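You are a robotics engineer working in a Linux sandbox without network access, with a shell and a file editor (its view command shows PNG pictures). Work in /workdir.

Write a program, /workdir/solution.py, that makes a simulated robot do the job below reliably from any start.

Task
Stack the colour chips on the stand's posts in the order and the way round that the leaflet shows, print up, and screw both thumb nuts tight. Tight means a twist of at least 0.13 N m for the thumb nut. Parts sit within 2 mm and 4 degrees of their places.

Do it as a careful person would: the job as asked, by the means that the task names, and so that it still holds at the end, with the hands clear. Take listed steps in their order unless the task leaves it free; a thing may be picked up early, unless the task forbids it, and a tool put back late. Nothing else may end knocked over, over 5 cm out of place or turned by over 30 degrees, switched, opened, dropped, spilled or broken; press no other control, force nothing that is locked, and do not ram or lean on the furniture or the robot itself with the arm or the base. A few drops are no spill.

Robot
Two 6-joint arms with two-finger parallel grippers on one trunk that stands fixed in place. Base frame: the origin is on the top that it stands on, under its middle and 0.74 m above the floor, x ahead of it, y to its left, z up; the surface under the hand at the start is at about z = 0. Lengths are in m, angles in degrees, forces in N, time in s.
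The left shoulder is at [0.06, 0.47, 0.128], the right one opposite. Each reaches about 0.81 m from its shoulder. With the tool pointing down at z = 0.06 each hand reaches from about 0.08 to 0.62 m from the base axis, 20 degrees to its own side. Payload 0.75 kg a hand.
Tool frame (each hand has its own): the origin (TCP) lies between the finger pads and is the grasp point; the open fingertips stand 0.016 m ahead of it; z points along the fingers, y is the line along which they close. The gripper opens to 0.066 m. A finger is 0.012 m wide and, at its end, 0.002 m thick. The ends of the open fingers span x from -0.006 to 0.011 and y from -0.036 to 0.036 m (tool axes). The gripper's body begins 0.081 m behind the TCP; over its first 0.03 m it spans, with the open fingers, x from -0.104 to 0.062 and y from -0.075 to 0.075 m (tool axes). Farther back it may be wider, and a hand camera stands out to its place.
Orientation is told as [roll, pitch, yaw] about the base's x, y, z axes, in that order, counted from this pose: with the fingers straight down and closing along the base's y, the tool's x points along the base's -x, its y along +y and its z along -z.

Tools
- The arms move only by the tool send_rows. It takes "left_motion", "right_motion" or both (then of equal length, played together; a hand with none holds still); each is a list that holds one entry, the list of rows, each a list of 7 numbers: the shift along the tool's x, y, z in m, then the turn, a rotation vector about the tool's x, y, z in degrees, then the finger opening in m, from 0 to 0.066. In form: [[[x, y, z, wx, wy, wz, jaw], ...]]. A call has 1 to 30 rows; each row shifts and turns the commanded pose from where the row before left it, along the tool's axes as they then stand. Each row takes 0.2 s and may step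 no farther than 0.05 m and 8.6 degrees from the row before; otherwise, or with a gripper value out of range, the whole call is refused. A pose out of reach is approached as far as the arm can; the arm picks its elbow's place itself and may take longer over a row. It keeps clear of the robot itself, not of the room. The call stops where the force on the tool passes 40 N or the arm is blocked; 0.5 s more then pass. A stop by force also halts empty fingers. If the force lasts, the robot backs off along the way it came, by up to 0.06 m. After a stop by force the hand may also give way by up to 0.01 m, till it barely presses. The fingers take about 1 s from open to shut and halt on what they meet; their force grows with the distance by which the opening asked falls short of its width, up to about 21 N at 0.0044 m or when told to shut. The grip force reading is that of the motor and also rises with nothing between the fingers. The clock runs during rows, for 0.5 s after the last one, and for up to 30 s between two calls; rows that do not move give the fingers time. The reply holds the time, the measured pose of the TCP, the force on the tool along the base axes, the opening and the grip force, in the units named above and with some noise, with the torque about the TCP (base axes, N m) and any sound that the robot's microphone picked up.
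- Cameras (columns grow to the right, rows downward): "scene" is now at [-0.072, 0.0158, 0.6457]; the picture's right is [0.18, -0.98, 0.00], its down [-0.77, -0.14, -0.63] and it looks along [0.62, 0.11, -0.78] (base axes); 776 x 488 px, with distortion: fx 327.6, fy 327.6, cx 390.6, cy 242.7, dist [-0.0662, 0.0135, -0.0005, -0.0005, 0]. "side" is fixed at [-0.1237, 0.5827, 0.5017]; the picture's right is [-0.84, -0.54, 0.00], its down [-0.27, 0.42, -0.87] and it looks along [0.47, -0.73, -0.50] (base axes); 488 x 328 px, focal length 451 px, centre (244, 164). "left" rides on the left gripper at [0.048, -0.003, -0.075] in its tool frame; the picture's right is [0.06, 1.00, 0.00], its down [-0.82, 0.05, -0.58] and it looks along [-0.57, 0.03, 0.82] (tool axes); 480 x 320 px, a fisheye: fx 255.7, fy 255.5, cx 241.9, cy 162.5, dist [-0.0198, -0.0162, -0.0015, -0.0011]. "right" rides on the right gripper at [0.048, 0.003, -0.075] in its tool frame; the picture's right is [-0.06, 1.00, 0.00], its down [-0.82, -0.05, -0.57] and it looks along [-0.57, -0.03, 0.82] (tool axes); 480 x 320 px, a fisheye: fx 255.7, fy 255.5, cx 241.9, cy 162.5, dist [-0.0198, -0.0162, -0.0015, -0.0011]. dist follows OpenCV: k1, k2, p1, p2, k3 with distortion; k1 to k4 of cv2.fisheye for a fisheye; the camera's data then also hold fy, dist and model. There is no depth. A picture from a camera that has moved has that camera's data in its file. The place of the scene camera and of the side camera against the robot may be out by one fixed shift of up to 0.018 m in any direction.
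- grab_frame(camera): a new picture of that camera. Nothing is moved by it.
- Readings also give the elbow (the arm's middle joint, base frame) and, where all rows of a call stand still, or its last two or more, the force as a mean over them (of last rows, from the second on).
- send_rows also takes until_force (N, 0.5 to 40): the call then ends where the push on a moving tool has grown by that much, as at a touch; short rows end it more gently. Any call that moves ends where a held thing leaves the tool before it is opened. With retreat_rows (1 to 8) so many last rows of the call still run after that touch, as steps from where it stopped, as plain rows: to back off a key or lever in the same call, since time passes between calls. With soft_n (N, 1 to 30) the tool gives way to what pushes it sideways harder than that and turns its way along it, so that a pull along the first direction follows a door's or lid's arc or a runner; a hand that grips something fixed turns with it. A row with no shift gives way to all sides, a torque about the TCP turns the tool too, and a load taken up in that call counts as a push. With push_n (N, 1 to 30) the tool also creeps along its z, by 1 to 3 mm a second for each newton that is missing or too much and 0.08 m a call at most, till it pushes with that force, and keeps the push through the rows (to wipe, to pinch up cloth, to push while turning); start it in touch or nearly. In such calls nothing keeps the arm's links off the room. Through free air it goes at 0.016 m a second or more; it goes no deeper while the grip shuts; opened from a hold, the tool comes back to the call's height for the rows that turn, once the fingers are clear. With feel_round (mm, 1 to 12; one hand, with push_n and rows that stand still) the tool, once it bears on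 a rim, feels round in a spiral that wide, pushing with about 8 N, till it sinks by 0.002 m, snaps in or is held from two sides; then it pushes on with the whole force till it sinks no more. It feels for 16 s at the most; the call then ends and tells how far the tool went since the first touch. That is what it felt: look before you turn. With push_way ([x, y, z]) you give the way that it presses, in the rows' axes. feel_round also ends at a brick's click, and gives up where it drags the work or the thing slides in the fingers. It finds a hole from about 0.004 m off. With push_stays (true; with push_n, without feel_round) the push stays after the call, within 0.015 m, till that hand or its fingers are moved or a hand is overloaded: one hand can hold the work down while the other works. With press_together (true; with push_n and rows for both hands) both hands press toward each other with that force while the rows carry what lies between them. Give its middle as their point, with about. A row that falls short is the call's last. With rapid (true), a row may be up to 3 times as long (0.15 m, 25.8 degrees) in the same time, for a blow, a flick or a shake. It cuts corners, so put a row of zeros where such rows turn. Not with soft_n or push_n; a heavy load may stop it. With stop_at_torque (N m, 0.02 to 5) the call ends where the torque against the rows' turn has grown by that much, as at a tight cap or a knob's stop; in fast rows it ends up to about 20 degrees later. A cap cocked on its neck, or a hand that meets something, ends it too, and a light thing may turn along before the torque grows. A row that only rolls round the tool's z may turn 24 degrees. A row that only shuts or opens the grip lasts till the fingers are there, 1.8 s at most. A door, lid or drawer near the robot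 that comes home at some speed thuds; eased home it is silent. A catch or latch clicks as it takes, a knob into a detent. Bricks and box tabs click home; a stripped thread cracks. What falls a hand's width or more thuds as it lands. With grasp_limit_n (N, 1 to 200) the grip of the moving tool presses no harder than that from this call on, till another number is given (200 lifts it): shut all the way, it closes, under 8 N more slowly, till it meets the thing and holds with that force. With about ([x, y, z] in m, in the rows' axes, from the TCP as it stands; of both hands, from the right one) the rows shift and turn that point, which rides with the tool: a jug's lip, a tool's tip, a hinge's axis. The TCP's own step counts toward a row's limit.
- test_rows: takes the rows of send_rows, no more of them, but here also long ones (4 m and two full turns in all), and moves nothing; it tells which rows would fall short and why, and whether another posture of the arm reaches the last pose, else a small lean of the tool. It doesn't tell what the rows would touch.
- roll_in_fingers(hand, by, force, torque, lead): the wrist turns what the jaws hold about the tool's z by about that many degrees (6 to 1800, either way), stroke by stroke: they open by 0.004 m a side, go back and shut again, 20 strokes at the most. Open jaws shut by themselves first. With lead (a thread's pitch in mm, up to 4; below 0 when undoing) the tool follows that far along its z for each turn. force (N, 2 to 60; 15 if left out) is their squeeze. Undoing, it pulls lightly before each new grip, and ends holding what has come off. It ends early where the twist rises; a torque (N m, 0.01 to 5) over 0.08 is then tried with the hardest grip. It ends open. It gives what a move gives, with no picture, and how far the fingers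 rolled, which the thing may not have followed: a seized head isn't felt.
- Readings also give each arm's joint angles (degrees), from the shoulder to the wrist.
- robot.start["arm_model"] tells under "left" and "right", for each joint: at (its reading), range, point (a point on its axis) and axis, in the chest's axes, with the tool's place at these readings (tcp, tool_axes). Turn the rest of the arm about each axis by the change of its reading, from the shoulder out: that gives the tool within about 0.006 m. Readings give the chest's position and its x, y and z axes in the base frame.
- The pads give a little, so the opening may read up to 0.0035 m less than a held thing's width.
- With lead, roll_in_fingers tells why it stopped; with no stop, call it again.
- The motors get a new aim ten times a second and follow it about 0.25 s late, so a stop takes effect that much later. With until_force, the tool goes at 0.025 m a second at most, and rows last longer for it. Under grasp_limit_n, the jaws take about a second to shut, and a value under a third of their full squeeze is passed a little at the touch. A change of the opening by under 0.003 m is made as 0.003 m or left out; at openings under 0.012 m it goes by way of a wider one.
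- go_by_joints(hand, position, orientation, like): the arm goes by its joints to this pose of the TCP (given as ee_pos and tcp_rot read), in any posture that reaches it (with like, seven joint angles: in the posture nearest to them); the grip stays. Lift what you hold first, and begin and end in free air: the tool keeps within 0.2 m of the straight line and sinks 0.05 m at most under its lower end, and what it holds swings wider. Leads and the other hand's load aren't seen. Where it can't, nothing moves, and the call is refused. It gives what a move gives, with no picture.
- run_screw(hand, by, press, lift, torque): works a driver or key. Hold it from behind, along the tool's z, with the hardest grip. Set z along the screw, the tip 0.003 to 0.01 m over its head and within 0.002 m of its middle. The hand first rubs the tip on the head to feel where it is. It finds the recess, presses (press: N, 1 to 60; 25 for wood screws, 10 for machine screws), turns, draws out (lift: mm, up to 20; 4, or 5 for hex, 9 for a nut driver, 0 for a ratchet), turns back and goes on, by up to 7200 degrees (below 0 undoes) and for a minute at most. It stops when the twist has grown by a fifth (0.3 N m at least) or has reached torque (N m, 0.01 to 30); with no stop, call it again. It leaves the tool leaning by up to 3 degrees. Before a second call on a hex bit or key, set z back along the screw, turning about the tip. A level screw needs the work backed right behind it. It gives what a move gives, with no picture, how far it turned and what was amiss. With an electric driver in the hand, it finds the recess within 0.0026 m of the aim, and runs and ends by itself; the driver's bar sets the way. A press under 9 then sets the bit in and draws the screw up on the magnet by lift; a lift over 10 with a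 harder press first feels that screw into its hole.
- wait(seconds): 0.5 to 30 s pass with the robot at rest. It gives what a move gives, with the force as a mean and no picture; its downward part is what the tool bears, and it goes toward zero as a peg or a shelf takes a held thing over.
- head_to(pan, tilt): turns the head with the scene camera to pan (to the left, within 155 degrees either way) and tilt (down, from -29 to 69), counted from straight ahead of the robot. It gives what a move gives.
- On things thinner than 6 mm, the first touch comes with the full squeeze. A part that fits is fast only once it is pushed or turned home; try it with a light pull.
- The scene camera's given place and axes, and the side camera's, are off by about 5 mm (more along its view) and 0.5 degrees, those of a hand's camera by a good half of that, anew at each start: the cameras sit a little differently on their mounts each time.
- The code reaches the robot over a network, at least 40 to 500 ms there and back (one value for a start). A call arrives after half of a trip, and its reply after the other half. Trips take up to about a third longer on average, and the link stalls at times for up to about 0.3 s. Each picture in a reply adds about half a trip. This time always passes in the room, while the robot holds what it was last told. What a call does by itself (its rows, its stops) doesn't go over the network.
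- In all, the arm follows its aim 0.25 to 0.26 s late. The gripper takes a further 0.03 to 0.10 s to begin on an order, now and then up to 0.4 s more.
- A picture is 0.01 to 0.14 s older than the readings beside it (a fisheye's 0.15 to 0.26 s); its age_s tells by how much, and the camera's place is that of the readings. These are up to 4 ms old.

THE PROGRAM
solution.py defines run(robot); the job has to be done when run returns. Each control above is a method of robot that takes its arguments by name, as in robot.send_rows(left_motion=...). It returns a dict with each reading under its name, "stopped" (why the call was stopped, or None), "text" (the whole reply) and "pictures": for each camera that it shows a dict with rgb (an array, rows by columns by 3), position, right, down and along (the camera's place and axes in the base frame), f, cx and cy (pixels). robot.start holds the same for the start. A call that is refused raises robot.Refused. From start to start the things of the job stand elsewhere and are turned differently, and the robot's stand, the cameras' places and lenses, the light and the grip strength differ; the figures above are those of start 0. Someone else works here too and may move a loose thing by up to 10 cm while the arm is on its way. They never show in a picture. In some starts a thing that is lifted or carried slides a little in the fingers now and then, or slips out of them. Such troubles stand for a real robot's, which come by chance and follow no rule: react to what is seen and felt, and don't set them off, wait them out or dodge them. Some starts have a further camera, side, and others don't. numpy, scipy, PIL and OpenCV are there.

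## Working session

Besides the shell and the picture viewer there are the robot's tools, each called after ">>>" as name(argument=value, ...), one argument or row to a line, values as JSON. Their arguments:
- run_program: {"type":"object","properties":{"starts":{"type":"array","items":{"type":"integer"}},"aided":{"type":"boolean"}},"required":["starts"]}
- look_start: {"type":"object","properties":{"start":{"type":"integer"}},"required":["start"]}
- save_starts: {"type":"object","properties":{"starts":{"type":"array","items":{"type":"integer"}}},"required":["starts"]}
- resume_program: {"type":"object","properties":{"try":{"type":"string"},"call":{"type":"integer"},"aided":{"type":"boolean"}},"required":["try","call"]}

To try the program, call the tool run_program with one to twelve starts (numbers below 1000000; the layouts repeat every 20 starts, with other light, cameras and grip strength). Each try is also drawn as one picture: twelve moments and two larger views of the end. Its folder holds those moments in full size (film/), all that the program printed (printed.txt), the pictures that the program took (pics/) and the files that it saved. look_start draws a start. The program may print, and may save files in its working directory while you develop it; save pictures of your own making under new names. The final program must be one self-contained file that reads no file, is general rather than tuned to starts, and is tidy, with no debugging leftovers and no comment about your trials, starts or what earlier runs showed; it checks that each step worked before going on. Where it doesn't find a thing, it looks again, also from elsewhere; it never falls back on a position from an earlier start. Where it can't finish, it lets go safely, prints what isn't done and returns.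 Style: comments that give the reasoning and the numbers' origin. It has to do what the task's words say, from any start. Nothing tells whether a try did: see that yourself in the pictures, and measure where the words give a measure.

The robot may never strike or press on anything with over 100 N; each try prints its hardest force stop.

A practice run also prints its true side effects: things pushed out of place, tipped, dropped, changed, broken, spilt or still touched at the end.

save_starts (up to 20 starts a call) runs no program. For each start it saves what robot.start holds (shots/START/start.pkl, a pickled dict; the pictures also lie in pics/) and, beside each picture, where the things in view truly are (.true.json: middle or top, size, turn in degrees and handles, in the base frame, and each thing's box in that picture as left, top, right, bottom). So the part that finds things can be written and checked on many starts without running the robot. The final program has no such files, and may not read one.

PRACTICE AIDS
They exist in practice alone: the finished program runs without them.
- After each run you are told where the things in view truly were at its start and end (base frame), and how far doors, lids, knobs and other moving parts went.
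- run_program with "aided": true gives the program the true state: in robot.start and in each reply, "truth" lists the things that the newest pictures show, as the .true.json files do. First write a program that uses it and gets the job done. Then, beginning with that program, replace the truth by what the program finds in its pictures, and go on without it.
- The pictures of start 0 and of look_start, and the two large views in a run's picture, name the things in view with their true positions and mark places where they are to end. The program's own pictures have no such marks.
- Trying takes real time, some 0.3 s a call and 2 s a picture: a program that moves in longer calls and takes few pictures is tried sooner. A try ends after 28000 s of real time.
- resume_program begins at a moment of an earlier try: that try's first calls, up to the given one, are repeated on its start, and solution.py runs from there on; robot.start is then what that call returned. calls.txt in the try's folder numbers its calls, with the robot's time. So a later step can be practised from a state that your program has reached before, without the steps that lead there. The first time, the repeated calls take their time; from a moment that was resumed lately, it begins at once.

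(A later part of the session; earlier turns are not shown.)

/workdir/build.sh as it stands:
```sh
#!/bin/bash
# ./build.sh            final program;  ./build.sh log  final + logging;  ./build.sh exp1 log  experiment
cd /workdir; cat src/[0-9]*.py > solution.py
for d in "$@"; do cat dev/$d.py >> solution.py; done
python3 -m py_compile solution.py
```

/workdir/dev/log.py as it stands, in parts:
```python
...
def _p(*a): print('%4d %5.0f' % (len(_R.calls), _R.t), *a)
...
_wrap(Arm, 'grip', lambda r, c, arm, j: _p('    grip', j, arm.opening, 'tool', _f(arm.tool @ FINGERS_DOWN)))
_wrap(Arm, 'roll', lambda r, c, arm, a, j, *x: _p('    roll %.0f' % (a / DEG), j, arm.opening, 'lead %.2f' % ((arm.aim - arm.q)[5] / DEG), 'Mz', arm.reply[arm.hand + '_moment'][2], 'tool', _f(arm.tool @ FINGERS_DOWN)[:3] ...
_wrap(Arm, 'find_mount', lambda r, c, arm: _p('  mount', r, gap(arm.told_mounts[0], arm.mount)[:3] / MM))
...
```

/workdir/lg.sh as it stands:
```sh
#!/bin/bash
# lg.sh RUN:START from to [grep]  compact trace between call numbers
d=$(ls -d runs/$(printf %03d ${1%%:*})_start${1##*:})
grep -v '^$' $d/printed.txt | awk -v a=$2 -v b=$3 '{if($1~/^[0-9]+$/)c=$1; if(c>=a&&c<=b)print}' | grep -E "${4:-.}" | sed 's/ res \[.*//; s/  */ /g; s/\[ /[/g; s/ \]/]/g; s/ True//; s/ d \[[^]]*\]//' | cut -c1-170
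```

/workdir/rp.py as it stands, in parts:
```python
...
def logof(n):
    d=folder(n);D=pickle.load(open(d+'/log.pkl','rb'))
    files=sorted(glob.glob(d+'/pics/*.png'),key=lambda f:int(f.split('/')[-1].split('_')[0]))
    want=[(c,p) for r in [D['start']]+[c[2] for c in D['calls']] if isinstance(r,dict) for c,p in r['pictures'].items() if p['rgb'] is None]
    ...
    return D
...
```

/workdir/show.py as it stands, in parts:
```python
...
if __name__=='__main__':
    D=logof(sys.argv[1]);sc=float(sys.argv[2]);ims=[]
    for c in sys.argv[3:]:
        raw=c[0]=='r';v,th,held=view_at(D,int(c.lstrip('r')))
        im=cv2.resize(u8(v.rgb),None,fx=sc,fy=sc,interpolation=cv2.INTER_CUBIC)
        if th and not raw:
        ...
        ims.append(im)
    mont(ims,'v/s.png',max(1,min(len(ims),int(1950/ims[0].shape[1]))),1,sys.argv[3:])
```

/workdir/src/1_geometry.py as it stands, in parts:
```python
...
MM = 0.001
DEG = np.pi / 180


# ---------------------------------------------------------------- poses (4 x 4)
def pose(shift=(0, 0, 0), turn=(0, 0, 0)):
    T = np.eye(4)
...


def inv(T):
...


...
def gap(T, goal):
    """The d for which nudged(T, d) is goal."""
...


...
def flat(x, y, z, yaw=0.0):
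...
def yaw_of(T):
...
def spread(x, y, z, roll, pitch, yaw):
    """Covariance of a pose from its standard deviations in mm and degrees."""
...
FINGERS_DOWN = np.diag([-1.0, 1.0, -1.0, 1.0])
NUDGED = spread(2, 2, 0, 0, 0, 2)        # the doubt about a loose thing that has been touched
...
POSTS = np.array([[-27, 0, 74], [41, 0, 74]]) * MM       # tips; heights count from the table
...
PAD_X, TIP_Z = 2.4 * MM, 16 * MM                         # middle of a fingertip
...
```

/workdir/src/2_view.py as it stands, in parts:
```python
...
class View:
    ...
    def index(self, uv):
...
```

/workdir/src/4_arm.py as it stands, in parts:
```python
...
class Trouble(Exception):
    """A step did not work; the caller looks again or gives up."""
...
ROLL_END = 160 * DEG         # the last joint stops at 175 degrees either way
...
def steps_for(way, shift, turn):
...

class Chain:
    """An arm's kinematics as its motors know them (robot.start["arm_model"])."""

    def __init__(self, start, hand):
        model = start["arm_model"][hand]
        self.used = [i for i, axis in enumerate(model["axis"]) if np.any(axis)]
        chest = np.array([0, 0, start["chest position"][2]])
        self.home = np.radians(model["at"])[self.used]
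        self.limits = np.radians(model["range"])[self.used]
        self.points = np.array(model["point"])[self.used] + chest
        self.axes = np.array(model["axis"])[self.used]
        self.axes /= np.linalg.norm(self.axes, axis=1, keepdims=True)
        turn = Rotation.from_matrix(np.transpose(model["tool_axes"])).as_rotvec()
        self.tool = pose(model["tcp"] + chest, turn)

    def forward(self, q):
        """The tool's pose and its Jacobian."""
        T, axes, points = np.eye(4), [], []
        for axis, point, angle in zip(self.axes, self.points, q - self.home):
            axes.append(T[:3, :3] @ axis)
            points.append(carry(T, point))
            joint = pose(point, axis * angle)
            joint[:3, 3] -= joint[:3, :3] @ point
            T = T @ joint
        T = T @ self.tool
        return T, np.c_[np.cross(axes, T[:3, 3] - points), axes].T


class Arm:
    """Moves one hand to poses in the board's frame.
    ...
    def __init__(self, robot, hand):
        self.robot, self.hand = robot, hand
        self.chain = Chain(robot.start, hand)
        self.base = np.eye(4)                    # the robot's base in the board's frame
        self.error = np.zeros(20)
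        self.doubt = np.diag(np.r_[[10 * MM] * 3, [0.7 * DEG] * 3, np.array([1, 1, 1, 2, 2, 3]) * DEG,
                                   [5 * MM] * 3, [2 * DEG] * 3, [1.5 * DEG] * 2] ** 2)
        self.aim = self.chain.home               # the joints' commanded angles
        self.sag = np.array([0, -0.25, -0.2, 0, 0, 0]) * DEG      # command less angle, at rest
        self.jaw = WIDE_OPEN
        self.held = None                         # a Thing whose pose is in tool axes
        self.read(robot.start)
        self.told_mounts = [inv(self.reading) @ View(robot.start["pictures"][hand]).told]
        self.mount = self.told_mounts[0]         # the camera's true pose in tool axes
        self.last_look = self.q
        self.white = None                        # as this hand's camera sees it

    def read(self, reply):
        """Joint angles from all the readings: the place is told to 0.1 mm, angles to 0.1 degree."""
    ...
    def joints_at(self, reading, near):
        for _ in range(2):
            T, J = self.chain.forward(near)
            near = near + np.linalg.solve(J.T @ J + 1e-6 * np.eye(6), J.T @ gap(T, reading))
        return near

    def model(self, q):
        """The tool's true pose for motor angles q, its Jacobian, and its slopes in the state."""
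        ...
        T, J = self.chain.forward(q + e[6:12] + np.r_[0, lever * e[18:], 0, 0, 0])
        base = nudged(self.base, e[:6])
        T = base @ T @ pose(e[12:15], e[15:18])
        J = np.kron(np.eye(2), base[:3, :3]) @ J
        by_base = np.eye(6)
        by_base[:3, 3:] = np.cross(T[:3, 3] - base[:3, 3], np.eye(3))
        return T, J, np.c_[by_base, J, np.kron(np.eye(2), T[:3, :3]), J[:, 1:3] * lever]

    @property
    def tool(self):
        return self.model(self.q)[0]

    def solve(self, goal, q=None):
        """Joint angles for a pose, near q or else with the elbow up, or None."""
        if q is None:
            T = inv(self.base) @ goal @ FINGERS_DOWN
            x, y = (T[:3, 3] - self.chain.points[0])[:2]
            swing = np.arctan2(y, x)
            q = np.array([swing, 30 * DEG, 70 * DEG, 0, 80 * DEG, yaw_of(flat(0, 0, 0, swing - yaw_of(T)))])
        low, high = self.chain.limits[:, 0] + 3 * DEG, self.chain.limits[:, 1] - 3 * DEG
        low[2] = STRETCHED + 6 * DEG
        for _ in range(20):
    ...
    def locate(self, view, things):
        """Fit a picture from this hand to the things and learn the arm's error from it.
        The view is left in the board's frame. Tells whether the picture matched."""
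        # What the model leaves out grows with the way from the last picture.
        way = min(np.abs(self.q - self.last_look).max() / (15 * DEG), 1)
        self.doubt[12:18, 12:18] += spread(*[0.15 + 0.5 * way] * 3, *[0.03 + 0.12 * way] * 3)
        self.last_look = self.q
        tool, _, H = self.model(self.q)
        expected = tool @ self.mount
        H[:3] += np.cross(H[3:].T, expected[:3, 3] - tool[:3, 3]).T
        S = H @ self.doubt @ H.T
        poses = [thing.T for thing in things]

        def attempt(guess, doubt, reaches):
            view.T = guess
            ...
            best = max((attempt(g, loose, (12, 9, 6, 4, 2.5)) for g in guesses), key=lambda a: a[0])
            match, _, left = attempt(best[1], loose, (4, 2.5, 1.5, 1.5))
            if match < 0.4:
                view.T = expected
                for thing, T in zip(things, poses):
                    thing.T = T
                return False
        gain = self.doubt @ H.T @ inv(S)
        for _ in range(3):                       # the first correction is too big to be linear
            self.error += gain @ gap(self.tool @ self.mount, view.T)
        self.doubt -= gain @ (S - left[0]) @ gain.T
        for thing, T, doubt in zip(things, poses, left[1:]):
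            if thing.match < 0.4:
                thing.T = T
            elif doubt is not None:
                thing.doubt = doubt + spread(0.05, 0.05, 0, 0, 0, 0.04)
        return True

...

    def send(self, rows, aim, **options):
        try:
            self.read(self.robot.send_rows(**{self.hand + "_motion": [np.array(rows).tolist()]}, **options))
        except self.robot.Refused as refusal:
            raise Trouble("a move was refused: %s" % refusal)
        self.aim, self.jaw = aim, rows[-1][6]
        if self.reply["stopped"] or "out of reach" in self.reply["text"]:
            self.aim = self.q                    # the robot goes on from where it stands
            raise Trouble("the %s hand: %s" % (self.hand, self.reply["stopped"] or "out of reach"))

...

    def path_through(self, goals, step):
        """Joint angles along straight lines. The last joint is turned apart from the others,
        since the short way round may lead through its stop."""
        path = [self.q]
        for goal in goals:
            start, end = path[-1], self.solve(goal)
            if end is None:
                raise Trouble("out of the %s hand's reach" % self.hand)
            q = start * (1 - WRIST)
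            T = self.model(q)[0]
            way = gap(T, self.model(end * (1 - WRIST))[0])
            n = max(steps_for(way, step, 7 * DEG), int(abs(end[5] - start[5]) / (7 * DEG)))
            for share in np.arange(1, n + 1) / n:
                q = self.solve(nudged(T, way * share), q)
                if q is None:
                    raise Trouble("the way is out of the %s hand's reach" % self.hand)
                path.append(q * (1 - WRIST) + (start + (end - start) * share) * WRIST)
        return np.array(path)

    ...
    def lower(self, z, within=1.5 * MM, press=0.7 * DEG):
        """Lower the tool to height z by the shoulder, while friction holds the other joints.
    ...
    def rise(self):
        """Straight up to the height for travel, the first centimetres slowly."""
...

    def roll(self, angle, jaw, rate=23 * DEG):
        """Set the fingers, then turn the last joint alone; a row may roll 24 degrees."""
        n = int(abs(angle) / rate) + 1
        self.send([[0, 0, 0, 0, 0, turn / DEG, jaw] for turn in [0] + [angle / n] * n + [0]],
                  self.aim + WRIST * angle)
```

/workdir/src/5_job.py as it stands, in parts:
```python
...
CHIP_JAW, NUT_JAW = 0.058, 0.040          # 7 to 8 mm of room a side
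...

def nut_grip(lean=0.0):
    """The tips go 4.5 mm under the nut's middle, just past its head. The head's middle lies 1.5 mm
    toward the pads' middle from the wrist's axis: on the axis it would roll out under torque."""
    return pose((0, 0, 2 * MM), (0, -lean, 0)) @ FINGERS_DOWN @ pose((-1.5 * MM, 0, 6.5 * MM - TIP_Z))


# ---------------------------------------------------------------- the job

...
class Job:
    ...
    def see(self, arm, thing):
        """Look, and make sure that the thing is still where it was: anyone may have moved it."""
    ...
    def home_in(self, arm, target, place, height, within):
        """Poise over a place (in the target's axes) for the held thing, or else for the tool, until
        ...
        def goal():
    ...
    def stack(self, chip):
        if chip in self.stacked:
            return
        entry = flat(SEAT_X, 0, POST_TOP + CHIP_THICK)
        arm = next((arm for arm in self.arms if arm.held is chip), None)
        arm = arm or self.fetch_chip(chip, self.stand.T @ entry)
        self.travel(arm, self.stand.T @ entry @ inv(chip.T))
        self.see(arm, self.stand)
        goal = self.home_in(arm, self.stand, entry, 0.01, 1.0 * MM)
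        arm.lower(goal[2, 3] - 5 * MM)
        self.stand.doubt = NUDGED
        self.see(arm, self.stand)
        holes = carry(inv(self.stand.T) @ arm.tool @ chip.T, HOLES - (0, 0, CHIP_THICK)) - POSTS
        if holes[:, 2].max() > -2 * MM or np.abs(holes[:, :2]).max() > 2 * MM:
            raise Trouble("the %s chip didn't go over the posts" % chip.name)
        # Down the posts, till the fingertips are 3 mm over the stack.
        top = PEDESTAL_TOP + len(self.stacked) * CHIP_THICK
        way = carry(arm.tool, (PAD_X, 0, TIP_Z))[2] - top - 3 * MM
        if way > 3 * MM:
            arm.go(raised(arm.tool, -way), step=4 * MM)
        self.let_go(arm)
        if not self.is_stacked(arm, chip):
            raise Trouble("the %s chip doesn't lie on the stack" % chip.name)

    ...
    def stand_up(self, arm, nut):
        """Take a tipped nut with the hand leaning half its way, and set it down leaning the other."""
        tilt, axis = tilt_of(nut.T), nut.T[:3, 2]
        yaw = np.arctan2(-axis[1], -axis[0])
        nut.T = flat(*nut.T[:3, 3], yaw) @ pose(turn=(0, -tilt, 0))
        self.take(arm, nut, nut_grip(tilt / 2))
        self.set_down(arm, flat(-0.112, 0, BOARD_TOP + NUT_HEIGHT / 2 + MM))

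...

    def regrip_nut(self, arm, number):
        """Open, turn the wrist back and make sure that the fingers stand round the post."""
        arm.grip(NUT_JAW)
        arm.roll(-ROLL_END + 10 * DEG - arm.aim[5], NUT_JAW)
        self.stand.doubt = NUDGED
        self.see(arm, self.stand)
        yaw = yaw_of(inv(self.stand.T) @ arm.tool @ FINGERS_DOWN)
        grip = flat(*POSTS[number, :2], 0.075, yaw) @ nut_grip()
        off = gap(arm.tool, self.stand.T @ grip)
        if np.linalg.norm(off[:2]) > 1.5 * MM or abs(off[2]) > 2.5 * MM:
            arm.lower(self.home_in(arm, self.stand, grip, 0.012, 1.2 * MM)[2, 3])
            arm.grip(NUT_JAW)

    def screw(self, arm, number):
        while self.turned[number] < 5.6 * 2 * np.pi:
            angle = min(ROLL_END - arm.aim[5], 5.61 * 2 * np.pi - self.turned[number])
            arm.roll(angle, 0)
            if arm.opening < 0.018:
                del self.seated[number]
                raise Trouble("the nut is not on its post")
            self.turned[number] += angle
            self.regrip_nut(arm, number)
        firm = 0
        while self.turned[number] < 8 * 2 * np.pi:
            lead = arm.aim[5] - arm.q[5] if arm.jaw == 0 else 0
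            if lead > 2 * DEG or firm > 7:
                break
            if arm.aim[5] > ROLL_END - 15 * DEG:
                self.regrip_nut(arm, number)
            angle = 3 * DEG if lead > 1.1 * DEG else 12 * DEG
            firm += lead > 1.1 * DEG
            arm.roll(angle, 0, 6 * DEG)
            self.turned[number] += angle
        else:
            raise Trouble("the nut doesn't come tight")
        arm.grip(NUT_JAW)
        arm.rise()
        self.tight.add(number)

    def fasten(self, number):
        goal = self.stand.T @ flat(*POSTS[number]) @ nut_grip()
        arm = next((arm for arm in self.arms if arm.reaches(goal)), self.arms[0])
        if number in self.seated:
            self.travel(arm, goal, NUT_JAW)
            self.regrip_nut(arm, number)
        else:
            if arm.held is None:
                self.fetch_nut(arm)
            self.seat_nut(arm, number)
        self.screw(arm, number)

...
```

```bash
cd /workdir && cat > t14.py <<'E'
from show import *
for run in sys.argv[1:]:
    D=logof(run);st=fat(D['start'])
    class R: start=st
    A=Arm(R,'right');obs=[];last=None
    for i,(n,k,r) in enumerate(D['calls']):
        if n=='send_rows' and 'right_motion' in k: A.read(r)
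        if n=='grab_frame' and k['camera']=='right' and i+1 in D['extra']:
            L=D['extra'][i+1];T=L['T']@inv(L['mount'])
            A.base=[t[1] for t in L['things'] if 'pole' in t[0]][0]
            if all(np.abs(A.q-q).max()>3*DEG for q,_ in obs): obs.append((A.q.copy(),T))
    s0=np.sqrt(A.doubt.diagonal())
    for name,mask in (('all',np.ones(20)),('no tool xy',np.r_[[1]*12,0,0,[1]*6]),('no tool xy, rxy',np.r_[[1]*12,0,0,1,0,0,1,1,1])):
        def f(d):
            A.error=d*s0*mask
            return np.r_[np.concatenate([gap(A.model(q)[0],T)/np.r_[[.3*MM]*3,[.1*DEG]*3] for q,T in obs]),d]
        b=least_squares(f,np.zeros(20));res=b.fun[:-20].reshape(-1,6)*np.r_[[.3]*3,[.1]*3];f(b.x)
        print(run,len(obs),name,'rms',res.std(0),'joints',A.error[6:12]/DEG,'tool',A.error[12:15]/MM,A.error[15:]/DEG)
E
python3 t14.py 11:6 11:4 11:18 10:8
```

```text
11:6 21 all rms [0.23 0.46 0.25 0.1  0.1  0.12] joints [-0.24 -0.53  1.07  0.69 -0.89  2.6 ] tool [ 0.4   0.22 -2.05] [-0.31  0.23  1.16 -0.99  3.13]
11:6 21 no tool xy rms [0.29 0.54 0.26 0.1  0.1  0.12] joints [-0.29 -0.45  1.1   0.69 -0.95  2.38] tool [ 0.    0.   -3.65] [-0.31  0.22  1.29 -0.85  3.24]
11:6 21 no tool xy, rxy rms [0.31 0.53 0.24 0.25 0.26 0.12] joints [-0.29 -0.53  1.1   0.74 -1.03  1.29] tool [-0.    0.   -3.37] [ 0.   -0.    2.35 -0.74  3.14]
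11:4 17 all rms [0.58 0.52 0.27 0.15 0.13 0.1 ] joints [-0.29  0.05  0.18  1.06  1.42 -1.46] tool [ 0.38 -0.04 -1.24] [ 0.16  0.05 -0.65  0.03  1.33]
11:4 17 no tool xy rms [0.63 0.54 0.27 0.15 0.13 0.1 ] joints [-0.28 -0.01  0.25  1.05  1.45 -1.61] tool [-0.    0.   -1.29] [ 0.16  0.04 -0.5   0.04  1.63]
11:4 17 no tool xy, rxy rms [0.62 0.56 0.31 0.17 0.14 0.1 ] joints [-0.29 -0.04  0.16  1.08  1.56 -1.29] tool [ 0.   -0.   -1.26] [ 0.    0.   -0.85  0.22  1.59]
11:18 7 all rms [0.25 0.34 0.36 0.08 0.07 0.04] joints [ 0.89 -0.02 -0.56 -3.52 -0.7   0.62] tool [ 0.16  0.55 -1.04] [-0.35  0.23  0.28 -0.08  0.13]
11:18 7 no tool xy rms [0.34 0.32 0.4  0.09 0.07 0.04] joints [ 0.88  0.05 -0.58 -3.52 -0.72  0.58] tool [ 0.   -0.   -0.85] [-0.36  0.23  0.29  0.    0.18]
11:18 7 no tool xy, rxy rms [0.31 0.34 0.47 0.15 0.2  0.04] joints [ 0.93 -0.28 -0.3  -3.49 -1.02  0.45] tool [-0.    0.   -0.93] [-0.   -0.    0.52 -0.91  0.04]
10:8 6 all rms [0.21 0.31 0.27 0.18 0.11 0.06] joints [ 0.71 -0.72  0.43 -2.42 -1.78 -1.34] tool [ 0.52  0.28 -2.56] [ 0.08  0.1  -0.59 -0.33  0.55]
10:8 6 no tool xy rms [0.31 0.29 0.28 0.18 0.11 0.06] joints [ 0.69 -0.52  0.72 -2.4  -2.17 -1.38] tool [ 0.   -0.   -4.43] [ 0.09  0.08 -0.59 -0.07  0.55]
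10:8 6 no tool xy, rxy rms [0.3  0.29 0.3  0.2  0.09 0.07] joints [ 0.68 -0.46  0.69 -2.38 -2.17 -1.35] tool [-0.    0.   -4.56] [ 0.   -0.   -0.65  0.13  0.5 ]
```

```bash
cd /workdir
python3 - <<'E'
s=open('src/4_arm.py').read()
a=s.index("    def send(self"); b=s.index("    def path_through(")
s=s[:a]+'''    def send(self, rows, **options):
        """Play the rows. Tells whether a stop that the options ask for ended them."""
        try:
            self.read(self.robot.send_rows(**{self.hand + "_motion": [np.array(rows).tolist()]}, **options))
        except self.robot.Refused as refusal:
            raise Trouble("a move was refused: %s" % refusal)
        for row in rows:
            self.command, self.jaw = self.command @ row_pose(row), row[6]
        stop = self.reply["stopped"] or ("out of reach" if "out of reach" in self.reply["text"] else "")
        if stop:
            self.command = self.reading          # the robot goes on from where it stands
            if not (options and "torque" in stop):
                raise Trouble("the %s hand: %s" % (self.hand, stop))
        return bool(stop)

    def play(self, path, jaws=None):
        """Aim the joints at each set of angles in path in turn, with one row each where a row may
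        go that far. The robot rounds the rows, so each one makes up for the rounding of the last."""
        rows, command, last = [], self.command, self.aim
        for q, jaw in zip(path, np.broadcast_to(self.jaw if jaws is None else jaws, len(path))):
            n = steps_for(gap(command, self.chain.forward(q)[0]), 0.048, 8.2 * DEG)
            for last in np.linspace(last, q, n + 1)[1:]:
                step = gap(np.eye(4), inv(command) @ self.chain.forward(last)[0])
                rows.append(np.r_[step[:3].round(4), (step[3:] / DEG).round(2), jaw])
                command = command @ row_pose(rows[-1])
        for first in range(0, len(rows), 30):
            self.send(rows[first:first + 30])

'''+s[b:]
a=s.index("    def roll(self")
s=s[:a]+'''    def roll(self, angle, jaw, rate=23 * DEG, **options):
        """Set the fingers, then turn the last joint alone; a row may roll 24 degrees."""
        n = int(abs(angle) / rate) + 1
        turns = [0] * (jaw != self.jaw) + [round(angle / n / DEG, 2)] * n + [0]
        return self.send([np.array([0, 0, 0, 0, 0, turn, jaw]) for turn in turns], **options)
'''
s=s.replace('''class Chain:''','''def row_pose(row):
    return pose(row[:3], row[3:6] * DEG)


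class Chain:''')
s=s.replace("        self.aim = self.chain.home               # the joints' commanded angles\n","        self.command = self.chain.tool           # the commanded pose, where the next row starts\n")
s=s.replace('''    @property
    def tool(self):''','''    @property
    def aim(self):
        return self.joints_at(self.command, self.q)

    @property
    def tool(self):''')
s=s.replace("for _ in range(2):\n            T, J = self.chain.forward(near)","for _ in range(3):\n            T, J = self.chain.forward(near)")
s=s.replace("[5 * MM] * 3, [2 * DEG] * 3, [1.5 * DEG] * 2]","np.array([0.5, 0.5, 3]) * MM, [0.5 * DEG] * 3, [1.5 * DEG] * 2]")
s=s.replace("        self.doubt[12:18, 12:18] += spread(*[0.15 + 0.5 * way] * 3, *[0.03 + 0.12 * way] * 3)\n",
"""        base_and_wrist = np.ix_([0, 1, 2, 9, 10, 11], [0, 1, 2, 9, 10, 11])
        self.doubt[base_and_wrist] += spread(*[0.15 + 0.5 * way] * 3, *[0.03 + 0.12 * way] * 3)
""")
s=s.replace("self.sag = np.array([0, -0.25, -0.2, 0, 0, 0])","self.sag = np.array([0, -0.2, -0.1, 0.1, 0, 0])")
open('src/4_arm.py','w').write(s)

s=open('src/5_job.py').read()
s=s.replace("nut_grip(tilt / 2)","nut_grip(-tilt / 2)")
a=s.index("def nut_grip("); b=s.index("# ---------------------------------------------------------------- the job")
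s=s[:a]+'''def nut_grip(lean=0.0, x=1.2 * MM):
    """The tips go 4.5 mm under the nut's middle, just past its head. The head's middle lies x from
    the wrist's axis: by default halfway to the pads' middle, to be both held and turned well."""
    return pose((0, 0, 2 * MM), (0, -lean, 0)) @ FINGERS_DOWN @ pose((-x, 0, 6.5 * MM - TIP_Z))


'''+s[b:]
a=s.index("    def regrip_nut("); b=s.index("    def fasten(")
s=s[:a]+'''    def regrip_nut(self, arm, number, back, x, within):
        """Open, turn the wrist back, and make sure that the post stands x from the wrist's axis."""
        arm.grip(NUT_JAW)
        arm.roll(max(-back, -ROLL_END - arm.q[5]), NUT_JAW)
        self.stand.doubt = NUDGED
        self.see(arm, self.stand)
        yaw = yaw_of(inv(self.stand.T) @ arm.tool @ FINGERS_DOWN)
        grip = flat(*POSTS[number, :2], 0.075, yaw) @ nut_grip(0, x)
        off = gap(arm.tool, self.stand.T @ grip)
        if np.linalg.norm(off[:2]) > within or not -6 * MM < off[2] < 3 * MM:
            self.home_in(arm, self.stand, grip, 0.012, 1.0 * MM)
        arm.lower(grip[2, 3], within=2 * MM)

    def screw(self, arm, number):
        while self.turned[number] < 9 * TURN:
            free = 5.6 * TURN - self.turned[number]
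            angle = ROLL_END - arm.q[5]
            start = arm.q[5]
            snug = free > 0 and arm.roll(min(angle, free), 0, stop_at_torque=0.15)
            if not snug and free < angle:
                snug = arm.roll(ROLL_END - arm.q[5], 0, 6 * DEG, stop_at_torque=0.08)
            if arm.opening < 0.018:
                del self.seated[number]
                raise Trouble("the nut is not on its post")
            self.turned[number] += arm.q[5] - start
            if snug and self.tighten(arm, number):
                arm.grip(NUT_JAW)
                arm.rise()
                return self.tight.add(number)
            self.regrip_nut(arm, number, 270 * DEG, 0, 2.5 * MM)
        raise Trouble("the nut doesn't come tight")

    def tighten(self, arm, number):
        self.regrip_nut(arm, number, 90 * DEG, PAD_X, 1.0 * MM)
        arm.grip(0)
        for _ in range(20):
            arm.roll(3 * DEG, 0)
            if arm.aim[5] - arm.q[5] > 2 * DEG:
                return True
        return False

'''+s[b:]
s=s.replace("self.regrip_nut(arm, number)\n        else","self.regrip_nut(arm, number, 180 * DEG, 0, 0)\n        else")
s=s.replace("""        arm.lower(goal[2, 3] - 5 * MM)
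        self.stand.doubt = NUDGED
        self.see(arm, self.stand)
        foot""","""        arm.lower(goal[2, 3] - 5 * MM, press=0.45 * DEG)
        self.stand.doubt = NUDGED
        self.see(arm, self.stand)
        foot""")
open('src/5_job.py','w').write(s)
s=open('src/1_geometry.py').read()
s=s.replace("DEG = np.pi / 180\n","DEG = np.pi / 180\nTURN = 2 * np.pi\n")
open('src/1_geometry.py','w').write(s)
s=open('src/4_arm.py').read()
s=s.replace("""        return self.send([np.array([0, 0, 0, 0, 0, turn, jaw]) for turn in turns], **options)
""","""        rows = [np.array([0, 0, 0, 0, 0, turn, jaw]) for turn in turns]
        return any(self.send(rows[first:first + 30], **options) for first in range(0, len(rows), 30))
""")
open('src/4_arm.py','w').write(s)
s=open('dev/log.py').read()
s=s.replace("lambda r, c, arm, a, j, *x: _p('    roll %.0f' % (a / DEG), j,","lambda r, c, arm, a, j, *x, **k: _p('    roll %.0f' % (a / DEG), r and (arm.reply['stopped'], round(arm.q[5] / DEG)) or '', j,")
open('dev/log.py','w').write(s)
E
grep -ho "stopped in row[^;]*torque[^;]*;[^;]*" runs/007*/printed.txt | head -2; ./build.sh log
```

```text
(no output)
```

>>> run_program(
  starts=[4,15,2,7],
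)

```text
start 4: the program ran to its end; ended at 269 s after 120 calls; force stops 0; side effects: chips orange is still touched; picture: runs/012_start4/film.png
truly, at the start (base frame, m): black chip middle [0.408, 0.131, 0.018], turned -90.0 degrees; brown chip middle [0.28, -0.167, 0.018], turned -90.0 degrees; red chip middle [0.408, -0.315, 0.018], turned -90.0 degrees; orange chip middle [0.28, 0.057, 0.018], turned -90.0 degrees; yellow chip middle [0.28, -0.315, 0.018], turned -90.0 degrees; green chip middle [0.408, 0.205, 0.018], turned -90.0 degrees; teal chip middle [0.28, 0.131, 0.018], turned -90.0 degrees; blue chip middle [0.408, -0.167, 0.018], turned -90.0 degrees; purple chip middle [0.28, -0.241, 0.018], turned -90.0 degrees; pink chip middle [0.28, 0.205, 0.018], turned -90.0 degrees; cover chip middle [0.408, 0.057, 0.018], turned -90.0 degrees; thumb nut middle [0.101, -0.1, 0.007], turned -142.0 degrees; thumb nut middle [0.195, -0.267, 0.01], turned -107.0 degrees; chip stand middle [0.332, -0.055, 0.041], turned -90.0 degrees; kit board middle [0.345, -0.055, 0.008], turned -90.0 degrees; colour chip leaflet middle [0.605, 0.007, 0.133], turned -88.0 degrees
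truly, at the end (base frame, m): black chip middle [0.337, -0.054, 0.032], turned -90.0 degrees; brown chip middle [0.336, -0.056, 0.035], turned -90.0 degrees; red chip middle [0.336, -0.055, 0.038], turned -90.0 degrees; orange chip middle [0.337, -0.055, 0.102], turned -90.0 degrees; yellow chip middle [0.28, -0.315, 0.018], turned -90.0 degrees; green chip middle [0.408, 0.205, 0.018], turned -90.0 degrees; teal chip middle [0.28, 0.131, 0.018], turned -90.0 degrees; blue chip middle [0.408, -0.167, 0.018], turned -90.0 degrees; purple chip middle [0.28, -0.241, 0.018], turned -90.0 degrees; pink chip middle [0.28, 0.205, 0.018], turned -90.0 degrees; cover chip middle [0.408, 0.057, 0.018], turned -90.0 degrees; thumb nut middle [0.101, -0.1, 0.007], turned -142.0 degrees; thumb nut middle [0.195, -0.267, 0.01], turned -107.0 degrees; chip stand middle [0.332, -0.055, 0.041], turned -90.0 degrees; kit board middle [0.345, -0.055, 0.008], turned -90.0 degrees; colour chip leaflet middle [0.605, 0.007, 0.133], turned -88.0 degrees

start 15: the program ran to its end; ended at 617 s after 278 calls; force stops 0; side effects: chips nut1 is still touched; picture: runs/012_start15/film.png
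truly, at the start (base frame, m): black chip middle [0.408, 0.031, 0.018], turned -90.0 degrees; brown chip middle [0.28, -0.267, 0.018], turned -90.0 degrees; red chip middle [0.408, -0.415, 0.018], turned -90.0 degrees; orange chip middle [0.28, -0.043, 0.018], turned -90.0 degrees; yellow chip middle [0.28, -0.415, 0.018], turned -90.0 degrees; green chip middle [0.408, 0.105, 0.018], turned -90.0 degrees; teal chip middle [0.28, 0.031, 0.018], turned -90.0 degrees; blue chip middle [0.408, -0.267, 0.018], turned -90.0 degrees; purple chip middle [0.28, -0.341, 0.018], turned -90.0 degrees; pink chip middle [0.28, 0.105, 0.018], turned -90.0 degrees; cover chip middle [0.408, -0.043, 0.018], turned -90.0 degrees; thumb nut middle [0.123, -0.156, 0.007], turned 179.0 degrees; thumb nut middle [0.195, -0.249, 0.01], turned 17.0 degrees; chip stand middle [0.332, -0.155, 0.041], turned -90.0 degrees; kit board middle [0.345, -0.155, 0.008], turned -90.0 degrees; colour chip leaflet middle [0.619, -0.074, 0.133], turned -89.0 degrees
truly, at the end (base frame, m): black chip middle [0.335, -0.156, 0.032], turned -90.0 degrees; brown chip middle [0.336, -0.155, 0.035], turned -91.0 degrees; red chip middle [0.335, -0.156, 0.038], turned -90.0 degrees; orange chip middle [0.336, -0.155, 0.041], turned -90.0 degrees; yellow chip middle [0.336, -0.156, 0.044], turned -90.0 degrees; green chip middle [0.336, -0.156, 0.047], turned -90.0 degrees; teal chip middle [0.335, -0.156, 0.05], turned -90.0 degrees; blue chip middle [0.335, -0.156, 0.053], turned -90.0 degrees; purple chip middle [0.335, -0.156, 0.057], turned -90.0 degrees; pink chip middle [0.335, -0.156, 0.06], turned -90.0 degrees; cover chip middle [0.335, -0.155, 0.063], turned -89.0 degrees; thumb nut middle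 [0.305, -0.155, 0.078], turned 174.0 degrees; thumb nut middle [0.195, -0.249, 0.01], turned 17.0 degrees; chip stand middle [0.332, -0.155, 0.041], turned -90.0 degrees; kit board middle [0.345, -0.155, 0.008], turned -90.0 degrees; teal t-shirt middle [0.447, 0.368, 0.044], its own corners (two of the hem, then the upper outer ends) [[0.353, 0.359, 0.004], [0.457, 0.387, 0.002], [0.366, 0.239, 0.012], [0.378, 0.427, 0.001]], the middle of its top edge [0.557, 0.335, 0.004], 12% lying open

start 2: the program ran to its end; ended at 673 s after 321 calls; force stops 0; side effects: chips nut1 is still touched; picture: runs/012_start2/film.png
truly, at the start (base frame, m): black chip middle [0.408, 0.081, 0.018], turned -90.0 degrees; brown chip middle [0.28, -0.217, 0.018], turned -90.0 degrees; red chip middle [0.408, -0.365, 0.018], turned -90.0 degrees; orange chip middle [0.28, 0.007, 0.018], turned -90.0 degrees; yellow chip middle [0.28, -0.365, 0.018], turned -90.0 degrees; green chip middle [0.408, 0.155, 0.018], turned -90.0 degrees; teal chip middle [0.28, 0.081, 0.018], turned -90.0 degrees; blue chip middle [0.408, -0.217, 0.018], turned -90.0 degrees; purple chip middle [0.28, -0.291, 0.018], turned -90.0 degrees; pink chip middle [0.28, 0.155, 0.018], turned -90.0 degrees; cover chip middle [0.408, 0.007, 0.018], turned -90.0 degrees; thumb nut middle [0.154, -0.076, 0.007], turned 104.0 degrees; thumb nut middle [0.15, -0.14, 0.007], turned 59.0 degrees; chip stand middle [0.332, -0.105, 0.041], turned -90.0 degrees; kit board middle [0.345, -0.105, 0.008], turned -90.0 degrees; colour chip leaflet middle [0.609, -0.094, 0.133], turned -92.0 degrees
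truly, at the end (base frame, m): black chip middle [0.335, -0.105, 0.032], turned -90.0 degrees; brown chip middle [0.335, -0.105, 0.035], turned -90.0 degrees; red chip middle [0.335, -0.105, 0.038], turned -90.0 degrees; orange chip middle [0.336, -0.105, 0.041], turned -90.0 degrees; yellow chip middle [0.336, -0.105, 0.044], turned -90.0 degrees; green chip middle [0.336, -0.105, 0.047], turned -90.0 degrees; teal chip middle [0.336, -0.106, 0.05], turned -90.0 degrees; blue chip middle [0.335, -0.105, 0.053], turned -90.0 degrees; purple chip middle [0.336, -0.105, 0.057], turned -90.0 degrees; pink chip middle [0.336, -0.106, 0.06], turned -90.0 degrees; cover chip middle [0.336, -0.105, 0.063], turned -90.0 degrees; thumb nut middle [0.305, -0.105, 0.078], turned 105.0 degrees; thumb nut middle [0.15, -0.14, 0.007], turned 59.0 degrees; chip stand middle [0.332, -0.105, 0.041], turned -90.0 degrees; kit board middle [0.345, -0.105, 0.008], turned -90.0 degrees; colour chip leaflet middle [0.609, -0.094, 0.133], turned -92.0 degrees

start 7: the program ran to its end; ended at 607 s after 289 calls; force stops 0; side effects: chips nut1 is still touched; picture: runs/012_start7/film.png
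truly, at the start (base frame, m): black chip middle [0.358, 0.131, 0.018], turned -90.0 degrees; brown chip middle [0.23, -0.167, 0.018], turned -90.0 degrees; red chip middle [0.358, -0.315, 0.018], turned -90.0 degrees; orange chip middle [0.23, 0.057, 0.018], turned -90.0 degrees; yellow chip middle [0.23, -0.315, 0.018], turned -90.0 degrees; green chip middle [0.358, 0.205, 0.018], turned -90.0 degrees; teal chip middle [0.23, 0.131, 0.018], turned -90.0 degrees; blue chip middle [0.358, -0.167, 0.018], turned -90.0 degrees; purple chip middle [0.23, -0.241, 0.018], turned -90.0 degrees; pink chip middle [0.23, 0.205, 0.018], turned -90.0 degrees; cover chip middle [0.358, 0.057, 0.018], turned -90.0 degrees; thumb nut middle [0.083, -0.089, 0.007], turned -55.0 degrees; thumb nut middle [0.129, -0.261, 0.007], turned -28.0 degrees; chip stand middle [0.282, -0.055, 0.041], turned -90.0 degrees; kit board middle [0.295, -0.055, 0.008], turned -90.0 degrees; colour chip leaflet middle [0.561, -0.085, 0.133], turned -91.0 degrees
truly, at the end (base frame, m): black chip middle [0.286, -0.055, 0.032], turned -90.0 degrees; brown chip middle [0.285, -0.055, 0.035], turned -90.0 degrees; red chip middle [0.286, -0.055, 0.038], turned -90.0 degrees; orange chip middle [0.286, -0.055, 0.041], turned -90.0 degrees; yellow chip middle [0.286, -0.056, 0.044], turned -90.0 degrees; green chip middle [0.286, -0.056, 0.047], turned -90.0 degrees; teal chip middle [0.286, -0.055, 0.05], turned -90.0 degrees; blue chip middle [0.286, -0.056, 0.053], turned -90.0 degrees; purple chip middle [0.285, -0.055, 0.057], turned -90.0 degrees; pink chip middle [0.286, -0.055, 0.06], turned -90.0 degrees; cover chip middle [0.286, -0.055, 0.063], turned -90.0 degrees; thumb nut middle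 [0.255, -0.055, 0.078], turned -23.0 degrees; thumb nut middle [0.129, -0.261, 0.007], turned -28.0 degrees; chip stand middle [0.282, -0.055, 0.041], turned -90.0 degrees; kit board middle [0.295, -0.055, 0.008], turned -90.0 degrees; teal t-shirt middle [0.397, 0.468, 0.044], its own corners (two of the hem, then the upper outer ends) [[0.303, 0.459, 0.004], [0.407, 0.487, 0.002], [0.316, 0.339, 0.012], [0.328, 0.527, 0.001]], the middle of its top edge [0.507, 0.435, 0.004], 12% lying open
```

```bash
cd /workdir; for s in 4 15 2 7; do echo == $s; grep -v '^$' runs/012_start$s/printed.txt | grep -E "Try|Error|Trouble|END" | cut -c1-250 | uniq -c; done; ./lg.sh 12:4 92 112;  ./lg.sh 12:15 258 290; grep -v '^$' runs/012_start15/printed.txt | tail -12
```

```text
== 4
      1 Trying again: the black is no longer where it was
      1 Trying again: the red chip doesn't lie on the stack
      5 Trying again: the stand is no longer where it was
      1     raise Trouble("gave up")
      1 <run_path>.Trouble: gave up
      1  120   268 END cpu 26
== 15
      1 TypeError: can't multiply sequence by non-int of type 'numpy.bool'
      1  278   616 END cpu 54
== 2
      1 Trying again: the green is no longer where it was
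      1 Trying again: the teal chip doesn't lie on the stack
      1 TypeError: can't multiply sequence by non-int of type 'numpy.bool'
      1  321   672 END cpu 76
== 7
      1 Trying again: the green chip doesn't lie on the stack
      1 Trying again: the nut is no longer where it was
      1 TypeError: can't multiply sequence by non-int of type 'numpy.bool'
      1  289   607 END cpu 46
 93 210 look r 0.85 tool [-68.1 114.3 113.6 -0.5 -12.3 -0.3] stand [-12.3 0.1 -0.] 0.68
 95 216 look r 0.88 tool [-63.3 114.9 48.5 2. -13.1 -0.7] stand [-12.1 0.2 -0.] 0.68
 95 216 miss 2.0
 96 219 lower -1.5 F [-5.4, -16.3, 0.9]
 97 221 grip 0 0.041 tool [-64.1 111.4 27.1 -0.4 -12.5 -0.6]
 100 226 look r 0.84 tool [-6.8 0.2 113.6 -0.2 -12.2 0.] held [-2.7 0. -8.8 -1. 10.8 0.1] 0.94
Trying again: the stand is no longer where it was
 100 226 RECOVER
 100 226 SCENE_VIEWS
 103 232 STACK orange
 105 236 look r 0.83 tool [-7.5 -0.7 114.7 0.7 -10.9 0.1] held [-2.6 0. -8.7 -1.2 10.9 0.1] 0.97
Trying again: the stand is no longer where it was
 105 236 RECOVER
 105 236 SCENE_VIEWS
 108 242 STACK orange
 110 247 look r 0.83 tool [-7.1 -0.5 115.8 0.8 -11. -0.2] held [-2.6 0. -8.8 -1.2 10.9 0.1] 0.94
Trying again: the stand is no longer where it was
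 110 247 RECOVER
 110 247 SCENE_VIEWS
 258 573 look r 0.89 tool [-226.8 -2.8 115.5 0.3 -0.2 -0.3] stand [-12.8 0.7 -0.] 0.83
 258 573 nut [-222. -0.7 6.8 -0. -0. -0.] [(0.4, 6.8, 0), (1.4, 6.9, 0), (0.5, 6.9, 4), (0.5, 6.9, 2), (0.5, 6.9, 3), (0.5, 6.9, 3)]
 258 573 TAKE right nut [1.2 0. 11.5 0. 180. 0.]
 260 575 look r 0.86 tool [-220.1 -2.8 113.9 0.1 -0.1 -0.] stand [-12.6 0.7 -0.1] 0.80
 262 581 look r 0.92 tool [-218.3 5.7 41.7 4.1 -1.3 0.1] stand [-12.7 0.6 -0.] 0.92
 262 581 miss 1.4
 264 586 look r 0.82 tool [-217.4 5.8 40.5 4.1 -1.1 -0.2] stand [-12.8 0.7 -0.] 0.80
 264 586 miss 2.2
 266 591 look r 0.79 tool [-219.9 5.4 40.3 3.9 -1.1 -0.] stand [-12.8 0.7 -0.] 0.76
 266 591 miss 1.1
 267 595 lower 0.5 F [-2.2, -3.1, 1.5]
 268 597 grip 0 0.0248 tool [-219.7 -1.1 18.8 0.2 -0.4 0.2]
 269 597 look r 0.87 tool [-219.7 -0.8 18.9 0.3 -0.4 0.2] stand [-12.9 0.7 -0.] 0.89 held [-2.5 0. -12. 0. 0.4 0.] 0.00 6.2 [-2. -0.9 -12.]
 270 600 SEAT_NUT right 0
 272 603 look r 0.95 tool [-39. -0.4 113.6 -0.2 -0.2 0.4] stand [-12.7 0.7 -0.] 0.96 held [-2.5 0. -12. 0. 0.4 0.] 0.00 3.3 [-2.1 -0.4 -12.]
 274 608 look r 0.95 tool [-38.8 2. 105.4 1.7 -1.1 0.1] stand [-12.6 0.7 -0.] 0.97 held [-2.5 0. -12. 0. 0.4 0.] 0.00 4.1 [-2.1 -0.4 -12.]
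 274 608 miss 2.3
 276 613 look r 0.94 tool [-36.6 1.1 104.7 1.5 -1.1 -0.1] stand [-12.6 0.7 -0.] 0.96 held [-2.5 0. -12. 0. 0.4 0.] 0.00 3.3 [-2.1 -0.5 -12.]
 276 613 miss 0.3
 277 616 lower 1.5 F [-4.8, -7.5, 2.9]
 278 616 look r 0.96 tool [-37.2 0.8 89.6 -0.2 0.1 -0.1] stand [-12.8 0.3 0.1] 0.94 held [-2.5 0. -12. 0. 0.4 0.] 0.00 3.3 [-2.9 -0.3 -12.]
 278 616 SCREW right 0
Traceback (most recent call last):
 File "solution.py", line 1503, in run
 try: _run(_R)
 ~~~~^^^^
 File "solution.py", line 1448, in run
 Job(robot).do()
 ~~~~~~~~~~~~~^^
 File "solution.py", line 1442, in do
 self.persist(self.fasten, number)
 ~~~~~~~~~~~~^^^^^^^^^^^^^^^^^^^^^
 File "solution.py", line 1422, in persist
 return step(*arguments)
 File "solution.py", line 1478, in g
 r = f(*a, **k)
 File "solution.py", line 1414, in fasten
 self.screw(arm, number)
 ~~~~~~~~~~^^^^^^^^^^^^^
 File "solution.py", line 1478, in g
 r = f(*a, **k)
 File "solution.py", line 1381, in screw
 snug = free > 0 and arm.roll(min(angle, free), 0, stop_at_torque=0.15)
 ~~~~~~~~^^^^^^^^^^^^^^^^^^^^^^^^^^^^^^^^^^^^^^^^^^
 File "solution.py", line 1478, in g
 r = f(*a, **k)
 File "solution.py", line 971, in roll
 turns = [0] * (jaw != self.jaw) + [round(angle / n / DEG, 2)] * n + [0]
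 ~~~~^~~~~~~~~~~~~~~~~~~
TypeError: can't multiply sequence by non-int of type 'numpy.bool'
 278 616 END cpu 54
  File "solution.py", line 1478, in g
    r = f(*a, **k)
  File "solution.py", line 1381, in screw
    snug = free > 0 and arm.roll(min(angle, free), 0, stop_at_torque=0.15)
                        ~~~~~~~~^^^^^^^^^^^^^^^^^^^^^^^^^^^^^^^^^^^^^^^^^^
  File "solution.py", line 1478, in g
    r = f(*a, **k)
  File "solution.py", line 971, in roll
    turns = [0] * (jaw != self.jaw) + [round(angle / n / DEG, 2)] * n + [0]
            ~~~~^~~~~~~~~~~~~~~~~~~
TypeError: can't multiply sequence by non-int of type 'numpy.bool'
 278   616 END cpu 54
```

```bash
cd /workdir && sed -i 's/\[0\] \* (jaw != self.jaw)/[0] * int(jaw != self.jaw)/' src/4_arm.py; for s in 4 2 7; do echo == $s; ./lg.sh 12:$s 0 400 | grep -B1 -A1 "Try" | grep -v "^--\|RECOV" | head -6; done
```

```text
== 4
 21 45 look l 0.74 tool [59.2 198.9 112. 0.4 -20.1 -0.3] stand [-12.9 0.5 0.] 0.65
Trying again: the black is no longer where it was
 86 197 look r 0.90 tool [-6.9 -0.9 111.9 -0.8 0.3 0.1] stand [-13.2 0.2 -0.] 1.00
Trying again: the red chip doesn't lie on the stack
 100 226 look r 0.84 tool [-6.8 0.2 113.6 -0.2 -12.2 0.] held [-2.7 0. -8.8 -1. 10.8 0.1] 0.94
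Trying again: the stand is no longer where it was
== 2
 150 332 look l 0.71 tool [77.7 259.7 113.4 -0.1 0.2 -0.1] stand [-13.1 0.4 -0.1] 0.48
Trying again: the green is no longer where it was
 204 444 look r 0.93 tool [-40.8 0.6 116.1 0.1 -18.6 0.2] stand [-12.8 0.5 -0.2] 1.00
Trying again: the teal chip doesn't lie on the stack
== 7
 131 281 look l 0.92 tool [-11.2 1.7 112.5 2.1 -11.3 -0.6] stand [-13.1 0.5 -0.2] 1.00
Trying again: the green chip doesn't lie on the stack
 265 558 look r 0.97 tool [-208.1 -28.4 38.9 3.3 0.1 -30.1] stand [-11.9 0.2 0.] 1.00
Trying again: the nut is no longer where it was
```

```bash
cd /workdir && python3 - <<'E'
s=open('show.py').read()
s=s.replace("""    D=logof(sys.argv[1]);sc=float(sys.argv[2]);ims=[]
    for c in sys.argv[3:]:
""","""    D=logof(sys.argv[1]);sc=float(sys.argv[2]);ims=[]
    for c in sys.argv[3:]:
        if ':' in c: D=logof(c);continue
""").replace("1,sys.argv[3:])","1,[c for c in sys.argv[3:] if ':' not in c])")
open('show.py','w').write(s)
E
python3 show.py 12:4 1.3 21 86 100 12:2 150 204 12:7 265
```

```text
(no output)
```

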